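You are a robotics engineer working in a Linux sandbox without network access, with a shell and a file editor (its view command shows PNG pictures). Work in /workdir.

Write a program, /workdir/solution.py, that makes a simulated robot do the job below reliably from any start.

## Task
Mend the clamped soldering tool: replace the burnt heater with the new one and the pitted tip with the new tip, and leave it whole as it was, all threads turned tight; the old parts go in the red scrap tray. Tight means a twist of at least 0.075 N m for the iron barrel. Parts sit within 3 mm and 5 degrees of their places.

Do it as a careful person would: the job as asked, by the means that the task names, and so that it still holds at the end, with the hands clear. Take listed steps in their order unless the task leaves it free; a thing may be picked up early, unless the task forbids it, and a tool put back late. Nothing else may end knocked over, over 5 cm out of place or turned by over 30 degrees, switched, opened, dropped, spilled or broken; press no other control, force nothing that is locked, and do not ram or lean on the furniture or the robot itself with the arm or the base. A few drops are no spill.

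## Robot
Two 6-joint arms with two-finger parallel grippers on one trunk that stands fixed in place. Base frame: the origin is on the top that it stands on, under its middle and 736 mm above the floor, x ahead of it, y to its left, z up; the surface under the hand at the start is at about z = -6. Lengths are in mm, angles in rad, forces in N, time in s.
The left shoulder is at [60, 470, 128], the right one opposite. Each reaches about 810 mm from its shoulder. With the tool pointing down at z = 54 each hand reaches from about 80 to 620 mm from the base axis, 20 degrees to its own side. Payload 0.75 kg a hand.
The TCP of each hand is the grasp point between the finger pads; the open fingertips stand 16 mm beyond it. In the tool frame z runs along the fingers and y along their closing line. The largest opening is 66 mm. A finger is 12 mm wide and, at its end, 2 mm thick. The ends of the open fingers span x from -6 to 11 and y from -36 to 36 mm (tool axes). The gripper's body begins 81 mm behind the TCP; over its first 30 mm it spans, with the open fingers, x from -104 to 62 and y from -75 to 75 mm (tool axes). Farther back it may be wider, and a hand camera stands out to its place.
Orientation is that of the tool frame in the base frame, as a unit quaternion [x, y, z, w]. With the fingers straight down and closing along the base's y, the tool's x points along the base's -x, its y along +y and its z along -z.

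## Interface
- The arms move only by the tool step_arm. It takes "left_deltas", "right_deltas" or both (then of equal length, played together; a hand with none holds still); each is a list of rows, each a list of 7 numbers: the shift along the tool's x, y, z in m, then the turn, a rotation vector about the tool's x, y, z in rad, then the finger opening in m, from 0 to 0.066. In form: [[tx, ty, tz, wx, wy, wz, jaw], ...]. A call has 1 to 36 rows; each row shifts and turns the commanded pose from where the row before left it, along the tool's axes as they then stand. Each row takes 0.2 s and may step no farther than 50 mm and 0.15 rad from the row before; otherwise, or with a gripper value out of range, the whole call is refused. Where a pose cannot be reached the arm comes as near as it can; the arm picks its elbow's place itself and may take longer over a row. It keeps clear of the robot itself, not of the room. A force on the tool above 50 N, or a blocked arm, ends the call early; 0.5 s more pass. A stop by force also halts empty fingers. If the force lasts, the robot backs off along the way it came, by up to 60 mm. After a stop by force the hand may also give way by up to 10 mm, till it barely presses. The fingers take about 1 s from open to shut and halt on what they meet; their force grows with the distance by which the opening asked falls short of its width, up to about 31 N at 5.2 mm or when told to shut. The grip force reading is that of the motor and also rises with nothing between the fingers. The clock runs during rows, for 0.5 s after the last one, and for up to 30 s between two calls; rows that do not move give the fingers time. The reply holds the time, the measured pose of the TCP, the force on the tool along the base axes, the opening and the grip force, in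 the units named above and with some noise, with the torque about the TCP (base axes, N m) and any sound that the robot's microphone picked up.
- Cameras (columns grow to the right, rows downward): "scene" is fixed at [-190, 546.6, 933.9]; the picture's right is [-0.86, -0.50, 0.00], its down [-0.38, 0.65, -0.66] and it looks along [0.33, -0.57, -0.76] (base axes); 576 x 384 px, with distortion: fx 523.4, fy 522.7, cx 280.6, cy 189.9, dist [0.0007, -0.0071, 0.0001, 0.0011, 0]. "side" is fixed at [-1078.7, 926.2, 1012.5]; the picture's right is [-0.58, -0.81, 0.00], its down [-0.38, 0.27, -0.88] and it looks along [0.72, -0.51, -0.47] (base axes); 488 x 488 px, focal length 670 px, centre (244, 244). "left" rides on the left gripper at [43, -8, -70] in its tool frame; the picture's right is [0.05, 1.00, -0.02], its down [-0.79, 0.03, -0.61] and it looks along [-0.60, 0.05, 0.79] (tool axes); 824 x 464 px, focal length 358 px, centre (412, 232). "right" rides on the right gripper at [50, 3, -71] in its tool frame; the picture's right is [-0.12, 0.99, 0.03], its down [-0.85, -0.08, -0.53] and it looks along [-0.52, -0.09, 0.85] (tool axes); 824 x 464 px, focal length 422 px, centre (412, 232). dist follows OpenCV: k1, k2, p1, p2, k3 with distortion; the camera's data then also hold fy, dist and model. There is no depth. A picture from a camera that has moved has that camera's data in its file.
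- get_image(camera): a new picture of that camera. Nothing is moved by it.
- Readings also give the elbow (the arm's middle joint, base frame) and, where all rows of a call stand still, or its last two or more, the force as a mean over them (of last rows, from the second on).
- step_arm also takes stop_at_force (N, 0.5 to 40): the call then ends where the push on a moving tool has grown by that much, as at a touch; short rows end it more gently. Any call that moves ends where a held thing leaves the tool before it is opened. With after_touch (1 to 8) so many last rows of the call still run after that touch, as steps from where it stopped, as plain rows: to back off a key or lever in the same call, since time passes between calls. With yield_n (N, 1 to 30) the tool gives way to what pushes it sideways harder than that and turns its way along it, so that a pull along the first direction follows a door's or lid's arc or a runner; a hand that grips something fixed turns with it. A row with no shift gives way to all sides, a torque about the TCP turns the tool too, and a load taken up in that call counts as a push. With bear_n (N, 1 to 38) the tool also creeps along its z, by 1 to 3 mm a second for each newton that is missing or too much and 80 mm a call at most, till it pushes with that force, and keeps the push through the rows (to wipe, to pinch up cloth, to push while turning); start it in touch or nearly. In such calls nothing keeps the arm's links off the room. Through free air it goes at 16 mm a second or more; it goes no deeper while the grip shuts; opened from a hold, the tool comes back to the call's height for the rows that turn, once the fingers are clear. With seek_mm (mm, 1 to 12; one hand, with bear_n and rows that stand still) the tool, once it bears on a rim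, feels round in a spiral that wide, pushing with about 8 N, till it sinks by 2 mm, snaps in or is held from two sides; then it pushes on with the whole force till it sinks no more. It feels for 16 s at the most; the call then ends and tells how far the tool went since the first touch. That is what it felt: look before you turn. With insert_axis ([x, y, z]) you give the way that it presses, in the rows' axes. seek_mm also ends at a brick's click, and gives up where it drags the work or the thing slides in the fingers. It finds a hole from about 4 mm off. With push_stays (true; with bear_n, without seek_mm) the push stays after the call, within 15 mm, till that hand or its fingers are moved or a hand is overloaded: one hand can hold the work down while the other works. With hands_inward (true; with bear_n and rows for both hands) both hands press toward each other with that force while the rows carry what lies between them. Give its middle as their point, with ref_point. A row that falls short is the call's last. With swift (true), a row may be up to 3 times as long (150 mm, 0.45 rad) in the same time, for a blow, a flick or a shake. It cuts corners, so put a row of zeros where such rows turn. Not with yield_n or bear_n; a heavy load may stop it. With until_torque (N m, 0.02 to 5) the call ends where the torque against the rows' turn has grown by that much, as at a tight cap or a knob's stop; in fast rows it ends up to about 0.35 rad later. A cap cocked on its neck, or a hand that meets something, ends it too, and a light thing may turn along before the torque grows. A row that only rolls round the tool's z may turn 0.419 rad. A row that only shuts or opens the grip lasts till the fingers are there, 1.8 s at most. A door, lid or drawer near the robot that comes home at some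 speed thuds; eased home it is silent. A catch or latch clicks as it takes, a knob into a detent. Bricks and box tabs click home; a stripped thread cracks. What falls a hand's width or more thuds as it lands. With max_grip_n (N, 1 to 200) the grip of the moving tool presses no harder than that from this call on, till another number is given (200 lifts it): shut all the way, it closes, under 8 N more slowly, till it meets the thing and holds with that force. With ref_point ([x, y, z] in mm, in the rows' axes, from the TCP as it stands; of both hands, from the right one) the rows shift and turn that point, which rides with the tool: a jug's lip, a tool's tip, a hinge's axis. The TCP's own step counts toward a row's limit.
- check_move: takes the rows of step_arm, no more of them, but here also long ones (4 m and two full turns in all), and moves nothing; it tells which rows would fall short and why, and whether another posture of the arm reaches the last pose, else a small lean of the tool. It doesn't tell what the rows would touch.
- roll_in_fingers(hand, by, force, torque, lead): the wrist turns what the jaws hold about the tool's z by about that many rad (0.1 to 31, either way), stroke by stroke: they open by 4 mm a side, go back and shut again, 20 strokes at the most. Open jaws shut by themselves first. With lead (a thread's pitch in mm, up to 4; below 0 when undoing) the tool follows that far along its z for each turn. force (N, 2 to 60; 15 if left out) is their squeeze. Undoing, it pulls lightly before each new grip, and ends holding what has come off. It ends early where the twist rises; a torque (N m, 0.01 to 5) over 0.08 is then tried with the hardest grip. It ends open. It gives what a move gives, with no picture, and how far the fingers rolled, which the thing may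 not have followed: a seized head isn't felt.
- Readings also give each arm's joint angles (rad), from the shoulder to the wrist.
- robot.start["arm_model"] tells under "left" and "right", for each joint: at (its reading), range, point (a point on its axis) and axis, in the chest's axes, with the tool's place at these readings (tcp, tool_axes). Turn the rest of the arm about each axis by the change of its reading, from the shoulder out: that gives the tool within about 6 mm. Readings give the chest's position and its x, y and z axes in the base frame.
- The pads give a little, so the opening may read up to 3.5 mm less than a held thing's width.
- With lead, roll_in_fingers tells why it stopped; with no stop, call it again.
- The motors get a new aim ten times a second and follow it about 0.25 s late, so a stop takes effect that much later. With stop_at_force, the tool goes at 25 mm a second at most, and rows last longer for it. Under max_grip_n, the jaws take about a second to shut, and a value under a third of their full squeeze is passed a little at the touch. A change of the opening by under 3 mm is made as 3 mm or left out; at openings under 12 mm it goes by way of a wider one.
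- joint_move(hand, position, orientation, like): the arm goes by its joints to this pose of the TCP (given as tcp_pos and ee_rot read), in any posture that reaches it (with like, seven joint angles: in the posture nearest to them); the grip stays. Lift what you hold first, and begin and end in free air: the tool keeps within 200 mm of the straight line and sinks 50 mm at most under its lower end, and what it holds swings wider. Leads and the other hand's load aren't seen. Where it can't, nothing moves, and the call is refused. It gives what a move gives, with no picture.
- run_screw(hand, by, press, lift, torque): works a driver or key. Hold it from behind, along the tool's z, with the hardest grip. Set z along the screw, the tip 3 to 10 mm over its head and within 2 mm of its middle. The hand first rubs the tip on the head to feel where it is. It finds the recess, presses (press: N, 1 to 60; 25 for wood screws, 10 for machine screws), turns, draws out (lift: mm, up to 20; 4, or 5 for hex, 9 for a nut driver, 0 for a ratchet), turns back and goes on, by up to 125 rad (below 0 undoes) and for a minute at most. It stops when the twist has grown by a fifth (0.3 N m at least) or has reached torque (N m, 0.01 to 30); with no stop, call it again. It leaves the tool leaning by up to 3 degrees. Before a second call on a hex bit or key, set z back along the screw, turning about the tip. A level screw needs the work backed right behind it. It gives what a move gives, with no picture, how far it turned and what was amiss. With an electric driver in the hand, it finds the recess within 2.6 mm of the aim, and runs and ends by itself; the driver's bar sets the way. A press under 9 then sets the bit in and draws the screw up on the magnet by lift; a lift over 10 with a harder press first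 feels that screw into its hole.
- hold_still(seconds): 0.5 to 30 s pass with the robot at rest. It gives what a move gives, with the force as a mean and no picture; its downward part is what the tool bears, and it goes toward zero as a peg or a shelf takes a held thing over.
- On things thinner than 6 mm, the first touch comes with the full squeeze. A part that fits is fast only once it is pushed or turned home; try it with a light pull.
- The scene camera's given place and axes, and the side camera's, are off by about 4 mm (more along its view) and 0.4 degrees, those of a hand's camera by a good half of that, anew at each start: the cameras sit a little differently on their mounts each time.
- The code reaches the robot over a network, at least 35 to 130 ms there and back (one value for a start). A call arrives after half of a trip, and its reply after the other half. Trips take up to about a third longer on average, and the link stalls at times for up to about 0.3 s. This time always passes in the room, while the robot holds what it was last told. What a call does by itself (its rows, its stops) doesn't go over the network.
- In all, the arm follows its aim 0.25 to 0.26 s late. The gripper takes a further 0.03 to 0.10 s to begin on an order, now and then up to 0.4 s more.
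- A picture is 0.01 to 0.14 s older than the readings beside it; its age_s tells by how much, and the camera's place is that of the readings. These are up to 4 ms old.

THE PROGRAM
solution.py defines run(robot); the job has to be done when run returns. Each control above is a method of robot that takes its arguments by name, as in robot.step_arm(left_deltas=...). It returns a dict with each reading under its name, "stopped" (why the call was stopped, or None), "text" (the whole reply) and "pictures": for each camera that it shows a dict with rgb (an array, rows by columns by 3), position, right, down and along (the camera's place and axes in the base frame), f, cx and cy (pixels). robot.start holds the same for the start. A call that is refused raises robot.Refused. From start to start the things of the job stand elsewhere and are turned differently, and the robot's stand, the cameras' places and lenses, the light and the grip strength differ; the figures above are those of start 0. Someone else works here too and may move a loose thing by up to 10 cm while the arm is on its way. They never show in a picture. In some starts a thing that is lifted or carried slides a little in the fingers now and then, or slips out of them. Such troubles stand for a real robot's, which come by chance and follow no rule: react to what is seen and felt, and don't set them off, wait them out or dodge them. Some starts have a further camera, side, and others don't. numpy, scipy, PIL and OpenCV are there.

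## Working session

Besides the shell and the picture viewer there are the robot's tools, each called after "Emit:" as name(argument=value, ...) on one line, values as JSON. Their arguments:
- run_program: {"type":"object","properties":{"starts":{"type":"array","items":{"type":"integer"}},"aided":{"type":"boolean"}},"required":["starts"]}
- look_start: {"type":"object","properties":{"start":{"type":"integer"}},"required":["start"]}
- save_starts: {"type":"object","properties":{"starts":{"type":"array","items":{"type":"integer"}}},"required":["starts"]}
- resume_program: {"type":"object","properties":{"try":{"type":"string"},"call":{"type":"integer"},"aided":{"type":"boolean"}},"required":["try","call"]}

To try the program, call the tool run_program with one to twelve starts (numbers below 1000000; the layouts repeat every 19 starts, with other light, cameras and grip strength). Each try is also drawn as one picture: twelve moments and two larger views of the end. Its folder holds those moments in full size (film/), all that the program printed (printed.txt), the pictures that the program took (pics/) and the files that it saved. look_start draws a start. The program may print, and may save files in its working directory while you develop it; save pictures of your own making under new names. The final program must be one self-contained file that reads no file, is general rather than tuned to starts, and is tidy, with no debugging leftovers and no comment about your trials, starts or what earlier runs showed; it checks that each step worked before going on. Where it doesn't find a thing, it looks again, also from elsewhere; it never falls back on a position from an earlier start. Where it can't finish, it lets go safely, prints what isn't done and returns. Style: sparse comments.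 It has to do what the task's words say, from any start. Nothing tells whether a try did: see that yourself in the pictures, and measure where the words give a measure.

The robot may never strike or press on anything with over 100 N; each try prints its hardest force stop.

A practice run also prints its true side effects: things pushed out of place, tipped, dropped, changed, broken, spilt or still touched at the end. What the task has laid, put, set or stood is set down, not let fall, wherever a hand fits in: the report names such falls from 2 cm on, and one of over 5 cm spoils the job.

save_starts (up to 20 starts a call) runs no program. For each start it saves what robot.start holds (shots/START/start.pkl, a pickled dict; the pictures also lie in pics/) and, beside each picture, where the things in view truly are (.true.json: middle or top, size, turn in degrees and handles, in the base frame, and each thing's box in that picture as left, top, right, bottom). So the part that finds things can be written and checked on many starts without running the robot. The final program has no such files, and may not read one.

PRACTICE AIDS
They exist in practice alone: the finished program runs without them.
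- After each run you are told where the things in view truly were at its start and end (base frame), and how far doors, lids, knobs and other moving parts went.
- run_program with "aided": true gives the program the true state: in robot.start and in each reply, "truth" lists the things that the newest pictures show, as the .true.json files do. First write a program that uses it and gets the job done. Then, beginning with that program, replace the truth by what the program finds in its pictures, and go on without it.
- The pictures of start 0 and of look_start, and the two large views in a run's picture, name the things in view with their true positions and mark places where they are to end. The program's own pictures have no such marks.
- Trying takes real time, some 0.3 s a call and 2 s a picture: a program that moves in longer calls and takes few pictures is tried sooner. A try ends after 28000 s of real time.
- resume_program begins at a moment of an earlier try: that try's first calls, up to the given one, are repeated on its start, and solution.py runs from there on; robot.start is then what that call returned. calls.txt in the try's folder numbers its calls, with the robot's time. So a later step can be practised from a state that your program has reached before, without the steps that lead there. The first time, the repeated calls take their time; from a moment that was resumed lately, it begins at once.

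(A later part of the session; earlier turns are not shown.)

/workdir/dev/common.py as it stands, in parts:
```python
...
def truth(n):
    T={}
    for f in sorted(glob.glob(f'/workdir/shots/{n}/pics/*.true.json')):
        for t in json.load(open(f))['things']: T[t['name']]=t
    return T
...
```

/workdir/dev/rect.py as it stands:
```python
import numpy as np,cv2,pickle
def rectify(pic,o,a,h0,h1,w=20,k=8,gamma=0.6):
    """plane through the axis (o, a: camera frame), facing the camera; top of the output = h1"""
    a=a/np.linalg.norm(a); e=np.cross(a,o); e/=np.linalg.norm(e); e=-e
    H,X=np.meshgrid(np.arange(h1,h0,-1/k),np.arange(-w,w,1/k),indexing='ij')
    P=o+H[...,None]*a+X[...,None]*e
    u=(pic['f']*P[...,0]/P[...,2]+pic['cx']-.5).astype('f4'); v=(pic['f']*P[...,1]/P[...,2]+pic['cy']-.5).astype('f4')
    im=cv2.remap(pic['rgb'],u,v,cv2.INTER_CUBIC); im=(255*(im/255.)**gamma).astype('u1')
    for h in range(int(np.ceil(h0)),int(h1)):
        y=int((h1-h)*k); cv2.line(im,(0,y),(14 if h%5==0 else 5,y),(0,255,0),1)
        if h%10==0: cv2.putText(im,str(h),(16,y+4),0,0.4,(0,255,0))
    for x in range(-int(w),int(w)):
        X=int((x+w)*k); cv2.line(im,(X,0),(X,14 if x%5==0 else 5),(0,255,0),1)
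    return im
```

```bash
cd /workdir/dev; cat src/d_parts.py src/e_world.py src/f_arm.py
```

```text
# Heights count from the handle's shoulder, with each part in its place.
HANDLE = [(11.25, -44, 0), (11.25, -23, 0), (10.03, -22.9, 0), (10.25, -12.8, 0), (13.0, -5.5, 0), (13.0, 0, 1)]
THREAD = [(8.35, 0, 0), (8.35, 9, 0), (6.8, 10.6, 0)]
PIN = [(2.0, 1, 1), (2.5, 2, 0), (2.5, 10.6, 0)]
COLLAR = [(5.75, 10.6, 1), (5.75, 21.45, 1), (2.1, 22.6, 0)]
ROD = [(2.1, 72.4, 0), (1.4, 73.3, 1)]
TIP = [(3.35, 46.9, 1), (3.35, 75, 0), (2.55, 76.2, 0), (2.55, 82.6, 0), (0.44, 94.4, 1)]
BARREL = [(12.81, 0, 1), (12.81, 23.35, 0), (11.19, 28.0, 1), (5.3, 28.0, 1), (5.3, 76.5, 0), (4.06, 79, 1)]
WHOLE = Solid(HANDLE + [(12.81, 0, 0)] + BARREL[1:] + [(2.7, 79, 1)] + TIP[3:])
WITH_TIP = Solid(HANDLE + THREAD + COLLAR + [(2.1, 46.9, 0)] + TIP)
WITH_HEATER = Solid(HANDLE + THREAD + COLLAR + ROD)
BARE = Solid(HANDLE + THREAD)
SHOULDER_HEIGHT = 150.0


class World:
    """A Kalman filter over the arms' reading errors, the parts' size and the things' places."""

    def __init__(self):
        self.x, self.cov, self.slots = np.zeros(0), np.zeros((0, 0)), {}

    def put(self, name, value, spread):
        value = np.atleast_1d(value)
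        if name not in self.slots:
            self.slots[name] = slice(len(self.x), len(self.x) + len(value))
            self.x, self.cov = np.r_[self.x, value], np.pad(self.cov, (0, len(value)))
        slot = self.slots[name]
        self.x[slot], self.cov[slot], self.cov[:, slot] = value, 0, 0
        self.blur(name, spread)

    def blur(self, name, spread):
        slot = self.slots[name]
        self.cov[slot, slot] += np.eye(slot.stop - slot.start) * np.square(spread)

    def __getitem__(self, name):
        return self.x[self.slots[name]].copy()

    @property
    def size(self):
        return float(self["size"][0])

    def slopes(self, function):
        x, columns = self.x, []
        value = function()
        for step in np.eye(len(x)) * 1e-5:
            self.x = x + step
            columns.append((function() - value) / 1e-5)
        self.x = x
        return value, np.column_stack(columns)

    def spread(self, function):
        slopes = self.slopes(function)[1]
        return np.sqrt(np.diag(slopes @ self.cov @ slopes.T))

    def learn(self, misfit, noise):
        """Move the estimates so that misfit() comes within its noise (a covariance) of zero."""
        prior = self.x
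        for _ in range(3):
            value, slopes = self.slopes(misfit)
            gain = self.cov @ slopes.T @ np.linalg.inv(slopes @ self.cov @ slopes.T + noise)
            self.x = prior - gain @ (value + slopes @ (prior - self.x))
        self.cov = self.cov - gain @ slopes @ self.cov
        self.cov = (self.cov + self.cov.T) / 2


class Thing:
    """A round part whose middle and axis the filter follows, in the room or in a hand."""

    def __init__(self, world, name, solid):
        self.world, self.name, self.solid, self.pivot = world, name, solid, solid.middle
        self.holder = None

    def put(self, foot, spread, tilt, axis=UP, holder=None):
        middle, self.holder = foot + axis * self.pivot * self.world.size, holder
        if holder:
            position, tool = holder.pose()
            middle, axis = (middle - position) @ tool, axis @ tool
        self.world.put(self.name, np.r_[middle, axis], 0.0)
        self.blur(spread, tilt)

    def blur(self, spread, tilt):
        self.world.blur(self.name, np.r_[np.ones(3) * spread, np.ones(3) * tilt])

    def guess(self):
        middle, axis = self.world[self.name].reshape(2, 3)
        if self.holder:
            position, tool = self.holder.pose()
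            middle, axis = position + tool @ middle, tool @ axis
        axis, size = unit(axis), self.world.size
        return Sighting(self.solid, middle - axis * self.pivot * size, axis, size)

    def at(self, height):
        return self.guess().at(height)


class Chain:
    """The six turning joints of an arm."""

    JOINTS = [0, 1, 3, 4, 5, 6]

    def __init__(self, model, chest):
        self.at, self.limits, self.points, axes = (np.array(model[k], float)[self.JOINTS]
                                                   for k in ("at", "range", "point", "axis"))
        self.axes, self.points, self.tcp = unit(axes), self.points + chest, np.array(model["tcp"]) + chest
        self.tool = Rotation.from_matrix(np.array(model["tool_axes"]).T).as_matrix()

    def links(self, q):
        spin, shift, points, axes = np.eye(3), np.zeros(3), [], []
        for point, axis, angle in zip(self.points, self.axes, q - self.at):
            points.append(spin @ point + shift)
            axes.append(spin @ axis)
            spin = spin @ turn(axis * angle)
            shift = points[-1] - spin @ point
        return spin @ self.tcp + shift, spin @ self.tool, np.array(points), np.array(axes)

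    def pose(self, q):
        return self.links(q)[:2]

    def jacobian(self, q, point=np.zeros(3)):
        position, tool, points, axes = self.links(q)
        return np.vstack([np.cross(axes, position + tool @ point - points).T, axes.T])

    def solve(self, position, tool, q):
        """Joint angles near q for a pose, and by how many mm they miss it."""
        weights = np.repeat([1.0, 200.0], 3)
        for _ in range(40):
            now, axes, points, spins = self.links(q)
            error = np.r_[position - now, cv2.Rodrigues(tool @ axes.T)[0][:, 0]] * weights
            if norm(error) < 0.01:
                break
            jacobian = np.vstack([np.cross(spins, now - points).T, spins.T]) * weights[:, None]
            step = np.linalg.solve(jacobian.T @ jacobian + 4 * np.eye(6), jacobian.T @ error)
            q = np.clip(q + step * min(1.0, 0.4 / np.abs(step).max()), *self.limits.T)
        return q, norm(error)


class Arm:
    """One arm, steered by its joints so that their friction can be made up for."""

    FRICTION = np.array([0.0028, 0.0175, 0.0062, 0.0035, 0.0065, 0.003])
    STIFFNESS = np.array([155, 125, 300, 62, 105, 12.6]) * 1000
    JUMP = np.array([0.0015, 0.006, 0.004, 0.004, 0.0045, 0.004])

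    def __init__(self, robot, name, world):
        self.robot, self.name, self.world = robot, name, world
        start = robot.start
        self.chain = Chain(start["arm_model"][name], np.array(start["chest position"]))
        self.base = level(self.chain.points[0])
        world.put(name + " joints", np.zeros(6), np.radians([1.0, 0.8, 0.8, 2.5, 1.8, 2.5]))
        world.put(name + " shift", [0, 0, -2.0], 2.5)
        self.read(start)
        self.aim, self.aimed = self.chain.pose(self.q), self.q
        self.jaw = 66.0
        self.slack, self.friction, self.way = np.zeros(6), self.FRICTION.copy(), np.zeros(6)
        camera = View(start["pictures"][name])
        position, tool = self.aim
        self.told_mount = self.mount = (camera.place - position) @ tool, camera.axes @ tool

    def read(self, reply):
        self.reply = reply
        self.opening = reply[self.name + "_opening"]
        self.wrench = np.r_[reply[self.name + "_ft_force"], reply[self.name + "_ft_torque"]]
        self.q = self.chain.solve(np.array(reply[self.name + "_tcp_pos"]),
                                  Rotation.from_quat(reply[self.name + "_ee_rot"]).as_matrix(),
                                  np.array(reply[self.name + "_joint angles"])[Chain.JOINTS])[0]

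    def pose(self, q=None):
        """Where the tool truly is, as far as is known."""
        position, tool = self.chain.pose((self.q if q is None else q) + self.world[self.name + " joints"])
        return position + self.world[self.name + " shift"], tool

    def solve(self, position, tool, q=None):
        offsets = self.world[self.name + " joints"]
        q, miss = self.chain.solve(position - self.world[self.name + " shift"], tool,
                                   (self.q if q is None else q) + offsets)
        return q - offsets, miss

    def call(self, method, **options):
        before = self.q
        self.read(getattr(self.robot, method)(**options))
        travel = np.abs(self.q - before)
        self.world.blur(self.name + " joints", np.minimum(travel, 0.002) + 0.004 * travel)
        self.world.blur(self.name + " shift", 0.1 + min(2.5 * norm(travel), 1.5))
        return self.reply["stopped"]

    def command(self, aims, rest=1, **options):
        """Send the motors through these joint angles, one row each."""
        rows, poses = [], []
        position, tool = self.aim
        for q in aims:
            goal, axes = self.chain.pose(q)
            shift, spin = goal - position, turn_vector(tool.T @ axes)
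            parts = int(max(norm(shift) / 49, norm(spin) / 0.148)) + 1
            for _ in range(parts):
                rows.append([*(shift @ tool / 1000 / parts), *(spin / parts), self.jaw / 1000])
                tool = tool @ turn(spin / parts)
            position = goal
        rows += [[0.0] * 6 + [self.jaw / 1000]] * rest
        if len(aims):
            self.aim, self.aimed = (position, axes), aims[-1]
        for i in range(0, len(rows), 36):
            if self.call("step_arm", **{self.name + "_deltas": np.array(rows[i:i + 36]).tolist()}, **options):
                self.resync()
                break
        return self.reply["stopped"]

    def resync(self):
        self.aim, self.aimed, self.slack, self.way = self.chain.pose(self.q), self.q, np.zeros(6), np.zeros(6)

    def follow(self, path, learn=True, lift=0.0, **options):
        """Go through joint angles, with each aim ahead of its joint by that joint's friction."""
        way, last, aims = np.zeros(6), self.q, []
        turned, load = self.q.copy(), self.chain.jacobian(self.q)[2] * lift / self.STIFFNESS
        for q in path:
            now = np.where(np.abs(q - last) > 2e-4, np.sign(q - last), way)
            turned = np.where(now != way, last, turned)
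            way, last = now, np.where(np.abs(q - last) > 2e-4, q, last)
            aims.append(q + self.slack + way * self.friction + load)
        stopped = self.command(aims, **options)
        if learn and not stopped:
            moved = (self.q - turned) * way > 0.002
            short = (path[-1] - self.q) * moved
            reversed_ = moved & (way == -self.way)
            self.friction = np.clip(self.friction + 0.25 * short * way * reversed_,
                                    0.4 * self.FRICTION, 2.5 * self.FRICTION)
            self.slack += short * np.where(reversed_, 0.35, 0.6)
            self.way = np.where(moved, way, self.way)
        return stopped

    def line(self, position, tool, pace):
        start, axes = self.pose()
        spin = turn_vector(tool @ axes.T)
        count = int(max(norm(position - start), 200 * norm(spin)) / pace) + 1
        path = [self.q]
        for t in np.arange(1, count + 1) / count:
            path.append(self.solve(start + t * (position - start), turn(t * spin) @ axes, path[-1])[0])
        return path[1:]

    def move(self, position, tool, pace=25.0, **options):
        return self.follow(self.line(position, tool, pace), **options)

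    def settle(self, position, tool, within=(0.8, 1.5, 0.015), point=np.zeros(3), above=0.0, tries=8):
        """Nudge single joints until a point of the tool is within (sideways, upward, turned) of its goal.

        Up is along the shoulder's arc, so that sink() can then cover the last way, above.
        """
        arc = self.chain.jacobian(self.q, point)[:3, 1]
        arc, shear = arc / arc[2], np.eye(6)
        shear[:2, 2] = -arc[:2]
        weights = shear / np.array([within[0], within[0], within[1], within[2], within[2], 4 * within[2]])[:, None]
        urge = np.zeros(6)
        for attempt in range(tries + 1):
            now, axes = self.pose()
            error = weights @ np.r_[position + arc * above - now - axes @ point, turn_vector(tool @ axes.T)]
            if norm(error) < 1 or attempt == tries:
                note("settle", self.name, attempt, np.linalg.solve(weights @ np.linalg.inv(shear), error) * [1, 1, 1, 57, 57, 57])  # dev
                return norm(error) < 1
            jacobian = weights @ self.chain.jacobian(self.q, point)
            choices = []
            for used in itertools.product((False, True), repeat=6):
                used, step = np.array(used), np.zeros(6)
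                if used.any():
                    step[used] = np.linalg.lstsq(jacobian[:, used], error, rcond=None)[0]
                    jump = np.sign(step) * np.maximum(np.abs(step), self.JUMP)
                    scatter = jacobian[:, used] * 0.5 * self.JUMP[used]
                    choices.append((norm(error - jacobian @ jump) ** 2 + norm(scatter) ** 2, step))
            step = min(choices, key=lambda choice: choice[0])[1]
            way, before = np.sign(step), self.q
            urge = np.where(urge * way > 0, urge, 0)
            self.command([before + step + self.slack + way * self.friction + urge])
            moved = (self.q - before) * way > 0.0012
            self.slack += np.where(moved, 0.4 * (before + step + urge - self.q), 0)
            urge = np.where(moved, 0, 1.3 * urge + 0.5 * way * self.JUMP)

    def sink(self, depth):
        """Go down by the shoulder alone, while friction keeps the other joints still; tells how far it went."""
        height, count = self.pose()[0][2], int(abs(depth) / 2) + 1
        step = -np.eye(6)[1] * depth / self.chain.jacobian(self.q)[2, 1] / count
        self.follow([self.q + step * (i + 1) for i in range(count)], learn=False)
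        note("sink", depth, height - self.pose()[0][2], self.wrench)  # dev
        return height - self.pose()[0][2]

    def drive(self, position, tool, most, step=5.0):
        """Go straight up or down in short steps, with up to most newtons where something resists."""
        way, force = np.sign(position[2] - self.pose()[0][2]), 0.0
        while force <= most:
            left = way * (position[2] - self.pose()[0][2])
            if left < 1.5:
                return True
            if self.move(position - UP * way * (left - min(left + 1, 3.0 if force else step)), tool, 2.5,
                         learn=False, lift=way * force):
                return False
            gained = left - way * (position[2] - self.pose()[0][2])
            note("drive", force, gained, self.pose()[0] - position, self.wrench, self.opening)  # dev
            force = force + 4 if gained < 1.2 else 0.0 if gained > 5 else force
        return False

    def relax(self):
        self.command([self.q + self.slack])

    def roll(self, angle, pace=0.4, **options):
        """Turn about the tool's z by the last joint alone."""
        count = int(abs(angle) / pace) + 1
        self.aim = self.aim[0], self.aim[1] @ turn(UP * angle)
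        self.aimed = self.aimed + np.eye(6)[5] * angle * np.sign(self.chain.axes[5] @ self.chain.tool[:, 2])
        rows = [[0.0] * 5 + [float(angle / count), self.jaw / 1000]] * count
        if self.call("step_arm", **{self.name + "_deltas": rows}, **options):
            self.resync()
        return self.reply["stopped"]

    def grip(self, jaw, **options):
        self.jaw = float(jaw)
        self.command([], rest=2, **options)

    def look(self, other=None):
        picture = self.robot.get_image(camera=self.name)["pictures"][self.name]
        view = View(picture)
        tool = Rotation.from_matrix(view.axes.T @ self.told_mount[1]).as_matrix()
        self.q = self.chain.solve(view.place - tool @ self.told_mount[0], tool, self.q)[0]
        self.world.blur(self.name + " shift", 0.3)
        view.place, view.axes = self.camera()
        finger_mask(view, *self.pose(), self.opening)
        if other:
            position, tool = other.pose()
            finger_mask(view, position, tool, other.opening, [np.sign((view.place - position) @ tool[:, 1])])
        return view

    def camera(self):
        position, tool = self.pose()
        return position + tool @ self.mount[0], self.mount[1] @ tool.T

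    def calibrate(self):
        pictures, openings = [], []
        for jaw in (30, 66):
            self.grip(jaw)
            pictures.append(self.robot.get_image(camera=self.name)["pictures"][self.name])
            openings.append(self.opening)
        *self.mount, match = fit_mount(pictures, openings, *self.told_mount)
        return match

    def sight(self, thing, view=None, screens=(), least=0.45):
        """Find a thing near where it is expected, and learn from where it shows."""
        world, view = self.world, view or self.look()

        def in_camera():
            (place, axes), guess = self.camera(), thing.guess()
            return np.r_[axes @ (guess.at(thing.solid.middle) - place) / guess.size, axes @ guess.axis]

        spread = world.spread(in_camera)
        seen = locate(view, thing.guess(), 1.2 * spread[:3].max() + 1.0, 1.2 * spread[3:].max() + 0.01,
                      [screen.guess() for screen in screens])
        note("sight", self.name, thing.name, round(seen.match, 2), seen.at(thing.solid.middle) - thing.at(thing.solid.middle), np.degrees(seen.axis[:2]), spread[:3], world.size, view=view, seen=[seen])  # dev
        if seen.match < least:
            return None
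        middle, axis = view.axes @ (seen.at(thing.solid.middle) - view.place) / seen.size, view.axes @ seen.axis
        across = unit(np.cross(middle, axis))
        frame = np.array([across, np.cross(across, unit(middle)), unit(middle)])

        def misfit():
            now = in_camera()
            return np.r_[frame @ (now[:3] - middle), np.array([across, np.cross(axis, across)]) @ (now[3:] - axis)]

        far = norm(middle)
        slender = far / np.ptp(thing.solid.sides[:, 1])
        floor = [0.05 + 0.0007 * far, 0.1 + 0.0012 * far, 0.005 * far * slender, 0.0015 * slender, 0.012 * slender]
        world.learn(misfit, np.diag(np.square(floor)) + 4 * seen.cov)
        view.place, view.axes = self.camera()
        return seen
```

```bash
cd /workdir/dev; cat src/g_room.py src/m_job.py; cat x3.py x4.py; cat build.sh devlib.py devtail.py
```

```text
def beads(a, b, radius):
    """Balls (x, y, z, radius) in a row from a to b."""
    points = np.linspace(a, b, int(1.5 * norm(np.subtract(b, a)) / max(radius, 8)) + 2)
    return np.column_stack([points, np.full(len(points), radius)])


def hand_balls(position, tool, jaw):
    balls = [(46, 0, -78, 24), (-78, 0, -96, 28), (-35, 0, -110, 30), (0, 0, -125, 42), (0, 0, -195, 45)]
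    for side in (-1, 1):
        balls += [(0, side * 54, -96, 24), (0, side * (jaw / 2 + 14), -50, 24), (0, side * (jaw / 2 + 6), -18, 13),
                  (2, side * jaw / 2, 6, 7)]
    balls = np.array(balls, float)
    return np.column_stack([position + balls[:, :3] @ tool.T, balls[:, 3]])


def gap(balls, others):
    return float((np.linalg.norm(balls[:, None, :3] - others[:, :3], axis=2) - balls[:, 3:] - others[:, 3]).min())


MAST = np.vstack([beads((0, 0, 0), (0, 0, 85), 52), beads((-8, 0, 135), (-156, 36, 589), 24)])


def grid(place, reach, step):
    ticks = np.arange(-reach, reach + 1e-6, step)
    return place + np.stack([*np.meshgrid(ticks, ticks, indexing="ij"), np.zeros((len(ticks),) * 2)], -1)


def warmth(rgb):
    """Hue in degrees from red, and whether the colour is a strong one from red to yellow."""
    hue, strength, light = np.moveaxis(cv2.cvtColor(rgb.astype(np.float32), cv2.COLOR_RGB2HSV), -1, 0)
    hue = (hue + 180) % 360 - 180
    return hue, (hue > -25) & (hue < 85) & (strength > 0.4) & (light > 30)


class Patch:
    """A strongly coloured oblong on the table."""

    def __init__(self, points, hue, step):
        corners = cv2.boxPoints(cv2.minAreaRect(points[:, :2].astype(np.float32)))
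        short, long = sorted((corners[1] - corners[0], corners[2] - corners[1]), key=norm)
        self.middle, self.hue = np.r_[corners.mean(0), points[0, 2]], hue
        self.along, self.length, self.width = unit(level(long)), norm(long), norm(short)
        self.area = len(points) * step ** 2

    def oddness(self, length, width):
        return float(np.abs(np.log([(self.length + 1) / length, (self.width + 1) / width,
                                    self.area / length / width / 0.9])).sum())


class Chart:
    """A level of the room seen from above, put together from views."""

    def __init__(self, views, place, reach, step):
        self.points, self.step = grid(place, reach, step), step
        self.rgb, best = np.zeros(self.points.shape, np.float32), np.full(self.points.shape[:2], 5.0)
        for view in views:
            uv = view.project(self.points)
            free = np.pad(1 - view.hidden[1:-1, 1:-1], 1)
            margin = view.lookup(cv2.distanceTransform(free, cv2.DIST_L2, 3), uv)
            better = margin > best
            self.rgb[better] = view.lookup(cv2.blur(view.smooth, (3, 3)), uv[better])
            best = np.maximum(best, margin)
        self.seen = best > 5

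    def patches(self):
        hue, warm = warmth(self.rgb)
        warm = cv2.morphologyEx(warm.astype(np.uint8), cv2.MORPH_OPEN, np.ones((3, 3)))
        count, labels, stats, _ = cv2.connectedComponentsWithStats(warm)
        return [Patch(self.points[labels == i], float(np.median(hue[labels == i])), self.step)
                for i in range(1, count) if 1500 < stats[i, 4] * self.step ** 2 < 35000]

    def room(self, within):
        """How far each point is from anything but bare table."""
        shade = np.log(self.rgb + 8)
        odd = shade - np.median(shade[self.seen & within], 0)
        rough = cv2.morphologyEx(shade.mean(2), cv2.MORPH_GRADIENT, np.ones((3, 3)))
        bare = self.seen & (np.ptp(odd, axis=2) < 0.16) & (np.abs(odd.mean(2)) < 0.45) & (rough < 0.14)
        return cv2.distanceTransform(bare.astype(np.uint8), cv2.DIST_L2, 5) * self.step


PINCH = np.array([1.5, 0.0, 6.0])


class Repair:
    def __init__(self, robot):
        self.robot, self.world = robot, World()
        self.world.put("size", 0.95, 0.06)
        self.arms = [Arm(robot, name, self.world) for name in ("left", "right")]
        self.iron, self.barrel = Thing(self.world, "iron", WHOLE), Thing(self.world, "barrel", Solid(BARREL))
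        self.old_heater, self.heater = (Thing(self.world, name, Solid(PIN + COLLAR + ROD))
                                        for name in ("burnt heater", "new heater"))
        self.old_tip, self.tip = (Thing(self.world, name, Solid(TIP)) for name in ("pitted tip", "new tip"))
        self.standing = []

    @property
    def table(self):
        return self.iron.at(-SHOULDER_HEIGHT)[2]

    def nearest(self, place):
        return min(self.arms, key=lambda arm: norm(level(place) - arm.base))

    def other(self, arm):
        return self.arms[arm is self.arms[0]]

    def home(self, arm):
        azimuth = bearing(self.iron.at(0) - arm.base)
        reach = min(250.0, norm(level(self.iron.at(0)) - arm.base) - 180)
        arm.move(arm.base + heading(azimuth) * reach + UP * 320, lean(azimuth, 0.3), 35)

    def obstacles(self, arm, but=None):
        balls = [MAST, beads(arm.base, arm.base + UP * 150, 75), beads(self.iron.at(-150), self.iron.at(-100), 70)]
        for thing in [self.iron] + self.standing:
            if thing is not but:
                balls.append(beads(*(thing.at(h) for h in thing.solid.heights[[0, -1]]), thing.solid.radii.max()))
        return np.vstack(balls)

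    def choose(self, arm, poses, obstacles, jaw=30):
        """Of (cost, position, tool) the best that is in reach and leaves the hand room."""
        def cost(pose):
            q, miss = arm.solve(*pose[1:], arm.solve(pose[1], lean(bearing(pose[1] - arm.base), 0.3))[0])
            room = gap(hand_balls(*pose[1:], jaw), np.vstack([obstacles, beads(*arm.chain.links(q)[2][1:3], 35)]))
            return pose[0] + 10 * miss + max(25 - room, 0) + 2 * max(8 - room, 0) + 100 * max(0.45 - abs(q[4]), 0)
        best = min(poses, key=cost)
        note("choose", arm.name, best[0], cost(best), best[1], best[2][:, 2])  # dev
        return best[1:]

    def stance(self, arm, place, tilt, but, clear=0.0, jaw=30):
        azimuth = bearing(place - arm.base)
        poses = [(8 * abs(by), place + UP * clear, lean(azimuth + by, tilt)) for by in np.arange(-7, 8) * 0.2]
        return self.choose(arm, poses, self.obstacles(arm, but), jaw)[1]

    def approach(self, arm, thing, height, tool, jaw, backs=(90, 35)):
        """Bring the open fingers round a standing thing, looking on the way."""
        arm.jaw = 66.0
        for back in backs:
            arm.move(thing.at(height) - tool @ (PINCH + UP * back), tool)
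            if not arm.sight(thing):
                raise Trouble(f"lost sight of the {thing.name}")
            arm.jaw = jaw
        arm.move(thing.at(height) - tool @ PINCH, tool, 8)
        arm.sight(thing)
        arm.settle(thing.at(height), tool, point=PINCH)

    def seize(self, arm, part, foot):
        part.put(foot, 0.7, 0.015, holder=arm)
        arm.grip(0)
        note("seize", part.name, arm.opening, arm.wrench)  # dev
        if arm.opening < 1:
            raise Trouble(f"missed the {part.name}")

    def draw_out(self, arm, length, clear):
        position, tool = arm.pose()
        if not arm.drive(position + UP * length, tool, 32):
            raise Trouble("stuck")
        arm.move(position + UP * clear, tool, 10)

    def watch(self, arm, worker, height):
        """Put a hand where its camera sees the iron level, and from another side than the worker's."""
        place = self.iron.at(height)
        azimuth, facing = bearing(place - arm.base), worker[0][1][:, 1]
        poses = [(0.2 * back - 12 * abs(heading(azimuth + by) @ facing) + 4 * abs(by),
                  place - heading(azimuth + by) * back, lean(azimuth + by, 0.8))
                 for by in (-0.4, -0.2, 0, 0.2, 0.4) for back in (80, 110, 140, 170)]
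        hands = [hand_balls(*pose, 30) + (0, 0, 0, 8) for pose in worker]
        arm.jaw = 66.0
        arm.move(*self.choose(arm, poses, np.vstack([self.obstacles(arm)] + hands), 66))
        arm.sight(self.iron)

    def upright(self, arm, part, tool):
        return swing(tool @ (part.guess().axis @ arm.pose()[1]), UP) @ tool

    def held_point(self, arm, part, height):
        position, tool = arm.pose()
        return (part.at(height) - position) @ tool

    def carry(self, arm, part, foot, tool, pace=20):
        tool = self.upright(arm, part, tool)
        arm.move(foot - tool @ self.held_point(arm, part, 0), tool, pace)

    def survey(self, arm, part):
        part.blur((0.5, 0.2, 0.5), (0.015, 0.005, 0.015))
        for eye in (self.other(arm), arm):
            view = eye.look(None if eye is arm else arm)
            eye.sight(self.iron, view, [part])
            eye.sight(part, view, [self.iron])
        note("offset", part.at(part.solid.heights[0]) - self.iron.at(0), np.degrees(part.guess().axis[:2]))  # dev

    def align(self, arm, part, mouth, tool, within, above=4.0):
        end = part.solid.heights[0]
        for _ in range(5):
            self.survey(arm, part)
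            before = part.at(end)
            done = arm.settle(self.iron.at(mouth), self.upright(arm, part, tool), (within, 2.0, 0.025),
                              self.held_point(arm, part, end), above)
            if done and norm(part.at(end) - before) < 1.2:
                return

    def unscrew(self, arm):
        azimuth = bearing(self.iron.at(0) - arm.base)
        for by in (-0.4, 0.4):
            arm.move(self.iron.at(110) - heading(azimuth + by) * 60, lean(azimuth + by, 0.5))
            arm.sight(self.iron)
        tool = lean(azimuth, 0)
        self.approach(arm, self.iron, 22, tool, 50, (85, 30))
        place = self.iron.at(22)
        arm.jaw = 40.0
        arm.roll(1.5)
        for stroke in range(14):
            arm.grip(0)
            arm.roll(-3.0)
            position, axes = arm.pose()
            if stroke >= 3 and arm.drive(position + UP * 5, axes, 4):
                break
            arm.relax()
            arm.grip(40)
            arm.roll(3.0)
            arm.settle(place + UP * 0.8 * stroke, tool @ turn(UP * 1.5), (1.2, 3, 0.02), PINCH)
        else:
            raise Trouble("the barrel does not come off")
        arm.roll(1.5)
        self.barrel.put(self.iron.at(9), 2.0, 0.02, holder=arm)
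        arm.move(self.iron.at(60) - tool @ PINCH, tool, 4)
        arm.move(self.iron.at(22 + 104) - tool @ PINCH, tool, 5)
        self.iron.solid = WITH_TIP
        arm.sight(self.barrel)
        arm.move(arm.pose()[0] - heading(azimuth) * 50 + UP * 10, tool)
        self.home(arm)

    def park(self, arm, spot):
        tool = self.stance(arm, spot, 0.0, None, 30)
        self.carry(arm, self.barrel, spot + UP * 90, tool, 30)
        arm.sight(self.barrel)
        self.carry(arm, self.barrel, spot + UP * 10, tool, 12)
        position, tool = arm.pose()
        arm.drive(position - UP * 25, tool, 4)
        arm.relax()
        self.barrel.put(self.barrel.at(0), 2.0, 0.002)
        self.standing.append(self.barrel)
        arm.grip(55)
        arm.move(position + UP * 85, tool, 15)
        arm.sight(self.barrel)
        self.home(arm)

    def scrap(self, arm, part, height, length, rest, spot):
        tool = self.stance(arm, self.iron.at(height), 0.9, self.iron)
        self.approach(arm, self.iron, height, tool, 40)
        self.seize(arm, part, self.iron.at(0))
        self.draw_out(arm, length, 50)
        self.iron.solid = rest
        view = arm.look()
        arm.sight(part, view)
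        arm.sight(self.iron, view)
        self.home(arm)
        tool = self.stance(arm, spot + UP * 20, -0.25, None)
        arm.move(spot + UP * 90 - tool @ PINCH, tool, 30)
        arm.move(spot + UP * 15 - tool @ PINCH, tool, 12)
        note("laid", arm.pose()[0] + tool @ PINCH - spot, arm.wrench, view=arm.look())  # dev
        arm.grip(18)
        arm.move(spot + UP * 100, tool, 20)
        note("laid", view=arm.look())  # dev
        self.home(arm)

    def fit(self, part, height, length, mouth, whole, most):
        arm = self.nearest(part.at(0))
        tool = self.stance(arm, part.at(height), 0.5, part)
        self.approach(arm, part, height, tool, 30)
        self.seize(arm, part, part.at(0))
        self.standing.remove(part)
        self.draw_out(arm, length, 70)
        part.solid = Solid(part.solid.profile)
        arm.sight(part)
        self.home(arm)
        rise = mouth - part.solid.heights[0]
        tool = self.stance(arm, self.iron.at(height + rise), 0.5, self.iron, jaw=10)
        self.watch(self.other(arm), [(self.iron.at(height + h), tool) for h in (0, rise + 20)], mouth)
        self.carry(arm, part, self.iron.at(rise + 25) - 40 * unit(level(tool[:, 2])), tool)
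        self.survey(arm, part)
        self.carry(arm, part, self.iron.at(rise + 12), tool, 10)
        self.align(arm, part, mouth, tool, 0.45)
        arm.sink(part.at(0)[2] - self.iron.at(rise - 5)[2])
        self.survey(arm, part)
        position, tool = arm.pose()
        arm.drive(position + UP * (self.iron.at(0) - part.at(0))[2] - UP * 4, tool, most)
        self.survey(arm, part)
        arm.relax()
        arm.grip(30)
        self.iron.solid = whole
        arm.move(position - tool[:, 2] * 70, tool, 12)
        self.other(arm).sight(self.iron)
        self.home(arm)
        self.home(self.other(arm))

    def screw(self, arm):
        part = self.barrel
        tool = self.stance(arm, part.at(22), 0.0, part, jaw=50)
        self.approach(arm, part, 22, tool, 50, (110, 70, 30))
        self.seize(arm, part, part.at(0))
        self.standing.remove(part)
        arm.move(arm.pose()[0] + UP * 100, tool, 15)
        self.home(arm)
        azimuth = bearing(self.iron.at(0) - arm.base)
        tool = lean(azimuth, 0)
        self.watch(self.other(arm), [(self.iron.at(h), tool) for h in (30, 80, 130)], 70)
        self.carry(arm, part, self.iron.at(108) - 45 * heading(azimuth), tool)
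        self.survey(arm, part)
        self.carry(arm, part, self.iron.at(104), tool, 10)
        self.survey(arm, part)
        self.carry(arm, part, self.iron.at(75), tool, 8)
        self.align(arm, part, 66, tool, 0.6)
        tool = self.upright(arm, part, tool)
        arm.drive(self.iron.at(0) - tool @ self.held_point(arm, part, 0), tool, 4, 10)
        self.survey(arm, part)
        arm.roll(1.5)
        for stroke in range(10):
            arm.relax()
            arm.grip(40)
            arm.roll(-3.0)
            arm.settle(self.iron.at(24), lean(azimuth, 0, -1.5), (1.0, 3, 0.02), PINCH)
            arm.grip(0, max_grip_n=14)
            stopped = arm.roll(3.0, 0.25, until_torque=0.12)
            note("stroke", stopped, arm.wrench, (arm.aimed - arm.q)[5] * 12.6, view=self.other(arm).look()); self.robot.tell("barrel")  # dev
            if stopped:
                break
        arm.grip(50, max_grip_n=200)
        arm.move(self.iron.at(125), lean(azimuth, 0), 10)
        self.iron.solid = WHOLE
        self.other(arm).sight(self.iron)
        self.home(arm)
        self.home(self.other(arm))


def run(robot):
    robot = Spy(robot); J = Repair(robot); W = J.world; robot.arms = {a.name: a for a in J.arms}
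    foot = lambda n: np.array([*robot.truth[n]['centre'][:2], robot.truth[n]['foot_top_z'][0]])
    J.iron.put(foot('iron barrel'), 4, 0.002)
    for a in J.arms: a.move(level(a.pose()[0]) + UP * max(a.pose()[0][2], 345), a.pose()[1]); J.home(a)
    for a in J.arms:
        note('mount', a.calibrate(), a.mount[0] - a.told_mount[0]); a.sight(J.iron)
    a = J.nearest(J.iron.at(0))
    J.unscrew(a); robot.tell('barrel')
    J.park(a, np.array([230, -330, J.table]) if a.name == 'right' else np.array([260, 420, J.table])); robot.tell('barrel')
    tray = level(foot('red scrap tray')) + UP * (J.table + 4); t = J.nearest(tray)
    J.scrap(t, J.old_tip, 62, 28, WITH_HEATER, tray + [18, 0, 0]); robot.tell('pitted')
    J.scrap(t, J.old_heater, 36, 11, BARE, tray - [18, 0, 0]); robot.tell('burnt')
    J.heater.put(foot('new heater') - UP * W.size, 4, 0.01); J.tip.put(foot('new tip') - UP * 46.9 * W.size, 4, 0.01); J.standing += [J.heater, J.tip]
    J.heater.solid = J.heater.solid.between(10.6, 99)
    J.fit(J.heater, 45, 11, 10.6, WITH_HEATER, 32); robot.tell('new')
    J.fit(J.tip, 69, 16, 73.3, WITH_TIP, 4); robot.tell('new')
    J.screw(a); robot.tell('new', 'barrel')
def run(robot):
    robot = Spy(robot); J = Repair(robot); W = J.world; robot.arms = {a.name: a for a in J.arms}
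    for a in J.arms: a.move(level(a.pose()[0]) + UP * max(a.pose()[0][2], 350), a.pose()[1])
    J.iron.put(np.array([120, 0, 135.]), 100, 0.002)
    for a in J.arms: J.home(a)
    for a in J.arms:
        note('mount', a.calibrate(), a.mount[0] - a.told_mount[0])
    found = []
    for a in J.arms:
        view = a.look(); t = _time.time()
        feet = grid(a.base + UP * 137, 630, 3).reshape(-1, 3)
        feet = feet[view.lookup(warmth(view.smooth)[1], view.project(feet - UP * 20), False)]
        seen = search(view, WHOLE, feet, [unit(UP + by * view.axes[0]) for by in (-0.07, 0, 0.07)], 0.95, 5, 0.03, 15)
        note('iron', seen.match, seen.foot, len(feet), _time.time() - t, view=view, seen=[seen]); found.append(seen)
    robot.tell('barrel')
    J.iron.put(max(found, key=lambda s: s.match).foot, 20, 0.002)
    for a in J.arms: a.sight(J.iron)
    for a in J.arms:
        az = bearing(J.iron.at(0) - a.base)
        for by in (-0.3, 0.3):
            a.move(J.iron.at(115) - heading(az + by) * 75, lean(az + by, 0.4)); a.sight(J.iron)
        J.home(a); a.sight(J.iron)
        for by in (-0.6, 0, 0.6, 1.2):
            b = az + by * np.sign(a.base[1])
            a.move(a.base + heading(b) * 230 + UP * 330, lean(b, -0.15), 35)
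            note('sweep', a.name, J.table, a.pose()[0] - a.base - heading(b) * 230, view=a.look())
        J.home(a)
    note('est', J.iron.at(0), W.size)
    for name in ('block', 'tray'):
        c = [t for n, t in robot.truth.items() if name in n]
        if not c: continue
        c = level(c[0]['centre']) + UP * (J.table + 35); a = J.nearest(c); az = bearing(c - a.base)
        for pref in ((-0.4, 0.4) if name == 'block' else (0,)):
            poses = [(10 * abs(by - pref) - 20 * t, c - lean(az + by, t) @ (-101, 0, 66), lean(az + by, t)) for by in np.arange(-6, 7) * 0.2 for t in (0.0, -0.15, -0.3)]
            a.move(*J.choose(a, poses, J.obstacles(a), 66)); note('gaze', name, J.table, c, view=a.look())
        J.home(a)
    _pk.dump(robot.truth, open('truth.pkl', 'wb'))
#!/bin/bash
# build.sh main.py : dev build
cd /workdir/dev; cat src/a_head.py devlib.py $(ls src/[b-y]_*.py) $1 devtail.py > ../solution.py; python3 -m py_compile ../solution.py
import pickle as _pk, time as _time, os as _os
np.set_printoptions(precision=2, suppress=True, linewidth=220)
_DEV = {'n': 0, 'calls': 0, 't': 0.0, 'on': False}
def note(*a, view=None, seen=()):
    if not _DEV['on']: return
    tag = ''
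    if view is not None:
        _DEV['n'] += 1; tag = ' [v%d]' % _DEV['n']; _os.makedirs('v', exist_ok=True)
        d = {k: v for k, v in view.__dict__.items() if k not in ('smooth', '_edges', 'rgb', 'hidden')}
        d['rgb'] = cv2.imencode('.png', view.rgb)[1]; d['hidden'] = cv2.imencode('.png', view.hidden)[1]
        _pk.dump((d, [(s.solid.__dict__, s.foot, s.axis, s.size, s.match) for s in seen if s is not None], [str(x) for x in a]), open('v/%d.pkl' % _DEV['n'], 'wb'))
    with open('log.txt', 'a') as f:
        print('#%d %.0fs' % (_DEV['calls'], _DEV['t']), *[round(float(x), 3) if isinstance(x, (float, np.floating)) else x for x in a], tag, file=f)
class Spy:
    def __init__(s, robot):
        s._r = robot; s.start = robot.start; s.Refused = robot.Refused; s.truth = {}; s.arms = {}; _DEV['on'] = True; s._take(robot.start)
    def _take(s, o):
        for t in o.get('truth') or []:
            if 'centre' in t: s.truth[t['name']] = t
    def __getattr__(s, k):
        def f(**kw):
            o = getattr(s._r, k)(**kw); _DEV['calls'] += 1; _DEV['t'] = o.get('time_s', _DEV['t']); s._take(o)
            extra = [l for l in o['text'].split('\n') if not l.startswith(('left_', 'right_', 'chest', 'time_s', 'taken', 'left joints allow', 'right joints allow', 'every row', 'stops so far'))]
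            if extra or o['stopped']: note('  >>', k, o['stopped'], extra)
            if k != 'get_image':
                with open('calls.pkl', 'ab') as fh:
                    _pk.dump((_DEV['calls'], k, kw, {a: b for a, b in o.items() if a not in ('pictures', 'truth')}, {n: a.aimed for n, a in s.arms.items()}), fh)
            return o
        return f
    def tell(s, *names):
        note('truth', *[(n, t['centre'], t.get('tilt'), t.get('yaw'), t.get('foot_top_z')) for n, t in s.truth.items() if any(m in n for m in names)])



_run = run
def run(robot):
    try: _run(robot)
    except Exception as e:
        import traceback; note('CRASH', traceback.format_exc()); print('CRASH', repr(e))
```

```bash
cd /workdir/dev; cat common.py ed.py lg.sh sv.py t13.py; ls ../runs; python3 -c "
import pickle
t=pickle.load(open('../runs/013_start22/truth.pkl','rb'))
for k,v in t.items(): print(k,v)"
```

```text
import pickle,glob,time,sys,os
D=os.path.dirname(os.path.abspath(__file__))
exec(''.join(open(f).read() for f in sorted(glob.glob(D+'/src/[a-y]_*.py'))))
from PIL import Image
from rect import rectify
np.set_printoptions(precision=2,suppress=True,linewidth=200)
def mount(o,p,n):
    R=Rotation.from_quat(o[n+'_ee_rot']).as_matrix(); return R.T@(p['position']-o[n+'_tcp_pos']), np.array([p['right'],p['down'],p['along']])@R
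def draw(v,sights,k=2,pad=25,gamma=.6,size=None):
    im=(255*(v.rgb/255)**gamma).astype('u1'); e=cv2.morphologyEx(v.hidden,cv2.MORPH_GRADIENT,np.ones((2,2),'u1')); im[e>0]=(0,0,255)
    U=[]
    for s in sights:
        uv,n,ok=s.outline(v,[t for t in sights if t is not s]); U.append(uv[ok&v.shows(uv)])
    A=np.vstack(U) if U else np.zeros((0,2))
    if not len(A): A=np.array([[0,0],[800,460.]])
    a=np.maximum(A.min(0)-pad,0).astype(int); b=np.minimum((A.max(0)+pad).astype(int),im.shape[1::-1])
    if size: k=min(size[0]/(b-a)[0],size[1]/(b-a)[1])
    im=cv2.resize(im[a[1]:b[1],a[0]:b[0]],None,fx=k,fy=k,interpolation=cv2.INTER_CUBIC)
    for u,c in zip(U,[(0,255,0),(255,0,255),(0,255,255),(255,0,0)]):
        for p in ((u-a+.5)*k).astype(int):
            if 0<=p[1]<im.shape[0] and 0<=p[0]<im.shape[1]: im[p[1],p[0]]=c
    return np.ascontiguousarray(im[::-1,::-1])
def sheet(ims,path='m0.png',W=1700):
    x=y=h=0; pos=[]
    for i in ims:
        if x+i.shape[1]>W: x=0;y+=h;h=0
        pos.append((x,y)); x+=i.shape[1]; h=max(h,i.shape[0])
    S=Image.new('RGB',(min(W,sum(i.shape[1] for i in ims)),y+h))
    for i,p in zip(ims,pos): S.paste(Image.fromarray(i),p)
    S.save(os.path.join(D,path))
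def unview(d):
    v=View.__new__(View); v.__dict__.update(d); v.smooth=cv2.GaussianBlur(v.rgb.astype(np.float32),(0,0),0.6); return v
def tune_profile(items,profile,free,iters=4,low=-np.inf,high=np.inf,reach=1.5):
    """items: [view, foot, axis, size]; free: list of lists of (vertex, column) that move together"""
    profile=[list(p) for p in profile]
    for it in range(iters):
        S=Solid(profile,low,high); H=np.eye(len(free))*1.; g=np.zeros(len(free)); ms=[]
        pr=np.array(profile,float)
        W=np.zeros((len(S.sides)+len(S.rims),len(pr)))
        for i,(r,h,_,_) in enumerate(S.sides):
            k=np.searchsorted(pr[:,1],h)-1; t=(h-pr[k,1])/(pr[k+1,1]-pr[k,1]); W[i,k]=1-t; W[i,k+1]=t
        for i,(r,h,_) in enumerate(S.rims): W[len(S.sides)+i,np.argmin(abs(pr[:,0]-r)+abs(pr[:,1]-h))]=1
        for item in items:
            v,foot,axis,size=item[:4]; g0=Sighting(S,foot,axis,size); basis=np.array([[1.,0,0],[0,1,0]])
            ol=lambda v,x,full=True:g0.moved(x,basis).outline(v,() if full else None)
            sd=np.array([3,3,3,.03,.03]); x,_,m=fit_edges([v],ol,np.zeros(5),sd,(1.4,1,.8)); f=g0.moved(x,basis); item[1:3]=f.foot,f.axis; ms.append(m)
            uv,n,ok=ol(v,x); ok&=v.shows(uv); off,cl=v.nearest_edges(uv,n,reach); w=ok*cl/(1+(off/reach)**2)**2
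            Jp=np.column_stack([((ol(v,x+e,False)[0]-uv)*n).sum(1)/e.max() for e in np.diag(sd*1e-3)])
            P=S.contour(v.place,f.foot,f.axis,size)[0]; rad=P-f.foot; rad=unit(rad-np.outer(rad@f.axis,f.axis))
            d=[((v.project(P+.01*size*rad)-uv)*n).sum(1)*100,((v.project(P+.01*size*f.axis)-uv)*n).sum(1)*100]
            Jm=np.column_stack([sum(W[:,k]*d[c] for k,c in grp) for grp in free])
            A=Jp.T@(Jp*w[:,None])+np.diag(sd**-2.); B=Jp.T@(Jm*w[:,None]); K=np.linalg.solve(A,B)
            H+=Jm.T@(Jm*w[:,None])-B.T@K; g+=Jm.T@(w*off)-K.T@(Jp.T@(w*off))
        dz=np.linalg.solve(H,g)
        for grp,z in zip(free,dz):
            for k,c in grp: profile[k][c]+=z
        print('%.3f'%np.mean(ms),[(round(float(r),2),round(float(h),2),s) for r,h,s in profile] if it==iters-1 else '')
    return profile
def note(*a,**k): pass
def loadv(run,i):
    d,ss,a=pickle.load(open(f'/workdir/runs/{run}/v/{i}.pkl','rb'))
    d['rgb']=cv2.imdecode(d['rgb'],-1); d['hidden']=cv2.imdecode(d['hidden'],-1); d['_edges']=None; out=[]
    for sd,*r in ss:
        S=Solid.__new__(Solid); S.__dict__.update(sd); out.append(Sighting(S,*r))
    return unview(d),out,a
def calls(run):
    out=[]
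    with open(f'/workdir/runs/{run}/calls.pkl','rb') as f:
        while True:
            try: out.append(pickle.load(f))
            except EOFError: return out
def rect(v,foot,axis,size,h0,h1,w=20,k=8,gamma=.6):
    pic={'rgb':v.rgb,'f':v.focal[0],'cx':v.centre[0]+.5,'cy':v.centre[1]+.5}
    return rectify(pic,v.axes@(foot-v.place)/size,v.axes@axis,h0,h1,w,k,gamma)
import json
def truth(n):
    T={}
    for f in sorted(glob.glob(f'/workdir/shots/{n}/pics/*.true.json')):
        for t in json.load(open(f))['things']: T[t['name']]=t
    return T
def start(n): return pickle.load(open(f'/workdir/shots/{n}/start.pkl','rb'))
def views(run,*keys):
    import re
    return [loadv(run,re.search(r'\[v(\d+)\]',l).group(1)) for l in open(f'/workdir/runs/{run}/log.txt') if '[v' in l and all(k in l for k in keys)]
def runs(*pats): return sorted(os.path.basename(r) for p in pats for r in glob.glob(f'/workdir/runs/{p}*'))
def sub(f,a,b):
    f='/workdir/dev/'+(f if '.' in f else __import__('glob').glob('src/'+f+'_*')[0]); s=open(f).read(); assert s.count(a)==1,(f,a,s.count(a)); open(f,'w').write(s.replace(a,b))
def block(f,start,end,new):
    f='/workdir/dev/'+(f if '.' in f else __import__('glob').glob('src/'+f+'_*')[0]); s=open(f).read(); assert s.count(start)==1,(f,start,s.count(start)); i=s.index(start); j=s.index(end,i+len(start)) if end else len(s)
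    open(f,'w').write(s[:i]+new+s[j:])
#!/bin/bash
# lg.sh run [from] [to] [grep]
awk -v a=${2:-0} -v b=${3:-99999} '{n=substr($1,2)+0; if(n>=a&&n<=b)print}' /workdir/runs/$1/log.txt | grep -E "${4:-.}" | tr -s ' ' | sed 's/\[ /[/g; s/ \]/]/g' | cut -c1-${W:-170}
from common import *
# sv.py run [WxH] idx...   (idx with f: full picture)
run=sys.argv[1]; size=(330,480); ims=[]
for a in sys.argv[2:]:
    if 'start' in a: run=a; continue
    if 'x' in a: size=tuple(map(int,a.split('x'))); continue
    v,ss,t=loadv(run,a.rstrip('fn'))
    im=draw(v,[] if 'n' in a else ss,k=1,pad=2000) if 'f' in a else draw(v,ss,size=size,pad=40)
    cv2.putText(im,a,(3,14),0,.5,(255,255,0)); ims.append(im)
sheet(ims)
from common import *
ims=[]
for r in runs('012','013'):
    T=pickle.load(open(f'../runs/{r}/truth.pkl','rb'))
    for n,y in (('left',470),('right',-470)):
        V=views(r,'sweep '+n); base=np.array([60,y,float(V[0][2][2])])
        c=Chart([v[0] for v in V],base,600,3); rad=np.linalg.norm(c.points-base,axis=2)
        room=c.room((rad>200)&(rad<400)); im=(255*(c.rgb/255)**.7).astype('u1'); im[(room>0)&(room<4)]=(255,0,255); im[(room>40)&(room<44)]=(0,255,0)
        print(r,n,[(p.middle[:2].astype(int).tolist(),int(p.hue),int(p.length),int(p.width),round(p.oddness(145,115),1),round(p.oddness(130,80),1)) for p in c.patches()])
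        im=im[::-1,::-1][20:300]; ims.append(im[:,120:] if y>0 else im[:,:-120])
sheet(ims)
002_start0
003_start0
003_start8
004_start0
004_start2
004_start5
004_start8
005_start0
006_start0
007_start0
007_start8
008_start0
008_start8
009_start0
010_start0
012_start21
013_start22
013_start26
013_start29
013_start31
013_start34
013_start37
new tip {'name': 'new tip', 'centre': [56.0, 148.0, 38.0], 'size': [7.0, 7.0, 46.0], 'yaw': 4.0, 'tilt': 0, 'foot_top_z': [15.0, 61.0]}
new heater {'name': 'new heater', 'centre': [80.0, 191.0, 41.0], 'size': [11.0, 11.0, 69.0], 'yaw': -116.0, 'tilt': 0, 'foot_top_z': [6.0, 75.0]}
iron barrel {'name': 'iron barrel', 'centre': [155.0, 111.0, 176.0], 'size': [24.0, 24.0, 75.0], 'yaw': -85.0, 'tilt': 0, 'foot_top_z': [138.0, 213.0]}
soldering iron leaflet {'name': 'soldering iron leaflet', 'centre': [375.0, 273.0, 134.0], 'size': [440.0, 202.0, 278.0], 'yaw': -98.0, 'tilt': 0, 'foot_top_z': [-5.0, 273.0]}
loose mains plug {'name': 'loose mains plug', 'centre': [427.0, -268.0, 3.0], 'size': [50.0, 26.0, 16.0], 'yaw': -62.0, 'tilt': 0, 'foot_top_z': [-5.0, 11.0]}
spares block {'name': 'spares block', 'centre': [60.0, 169.0, 11.0], 'size': [122.0, 71.0, 33.0], 'yaw': -116.0, 'tilt': 0, 'foot_top_z': [-5.0, 27.0]}
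red scrap tray {'name': 'red scrap tray', 'centre': [124.0, -112.0, 5.0], 'size': [140.0, 111.0, 21.0], 'yaw': -85.0, 'tilt': 0, 'foot_top_z': [-5.0, 16.0]}
unplugged cord {'name': 'unplugged cord', 'centre': [269.0, -83.0, 0.0], 'corners': [[415.0, -246.0, 2.0], [155.0, 111.0, 21.0], [154.0, 109.0, 15.0], [415.0, -246.0, 2.0]], 'top_z': 21.0}
pitted tip {'name': 'pitted tip', 'centre': [155.0, 111.0, 205.0], 'size': [7.0, 7.0, 46.0], 'yaw': -85.0, 'tilt': 0, 'foot_top_z': [182.0, 228.0]}
```

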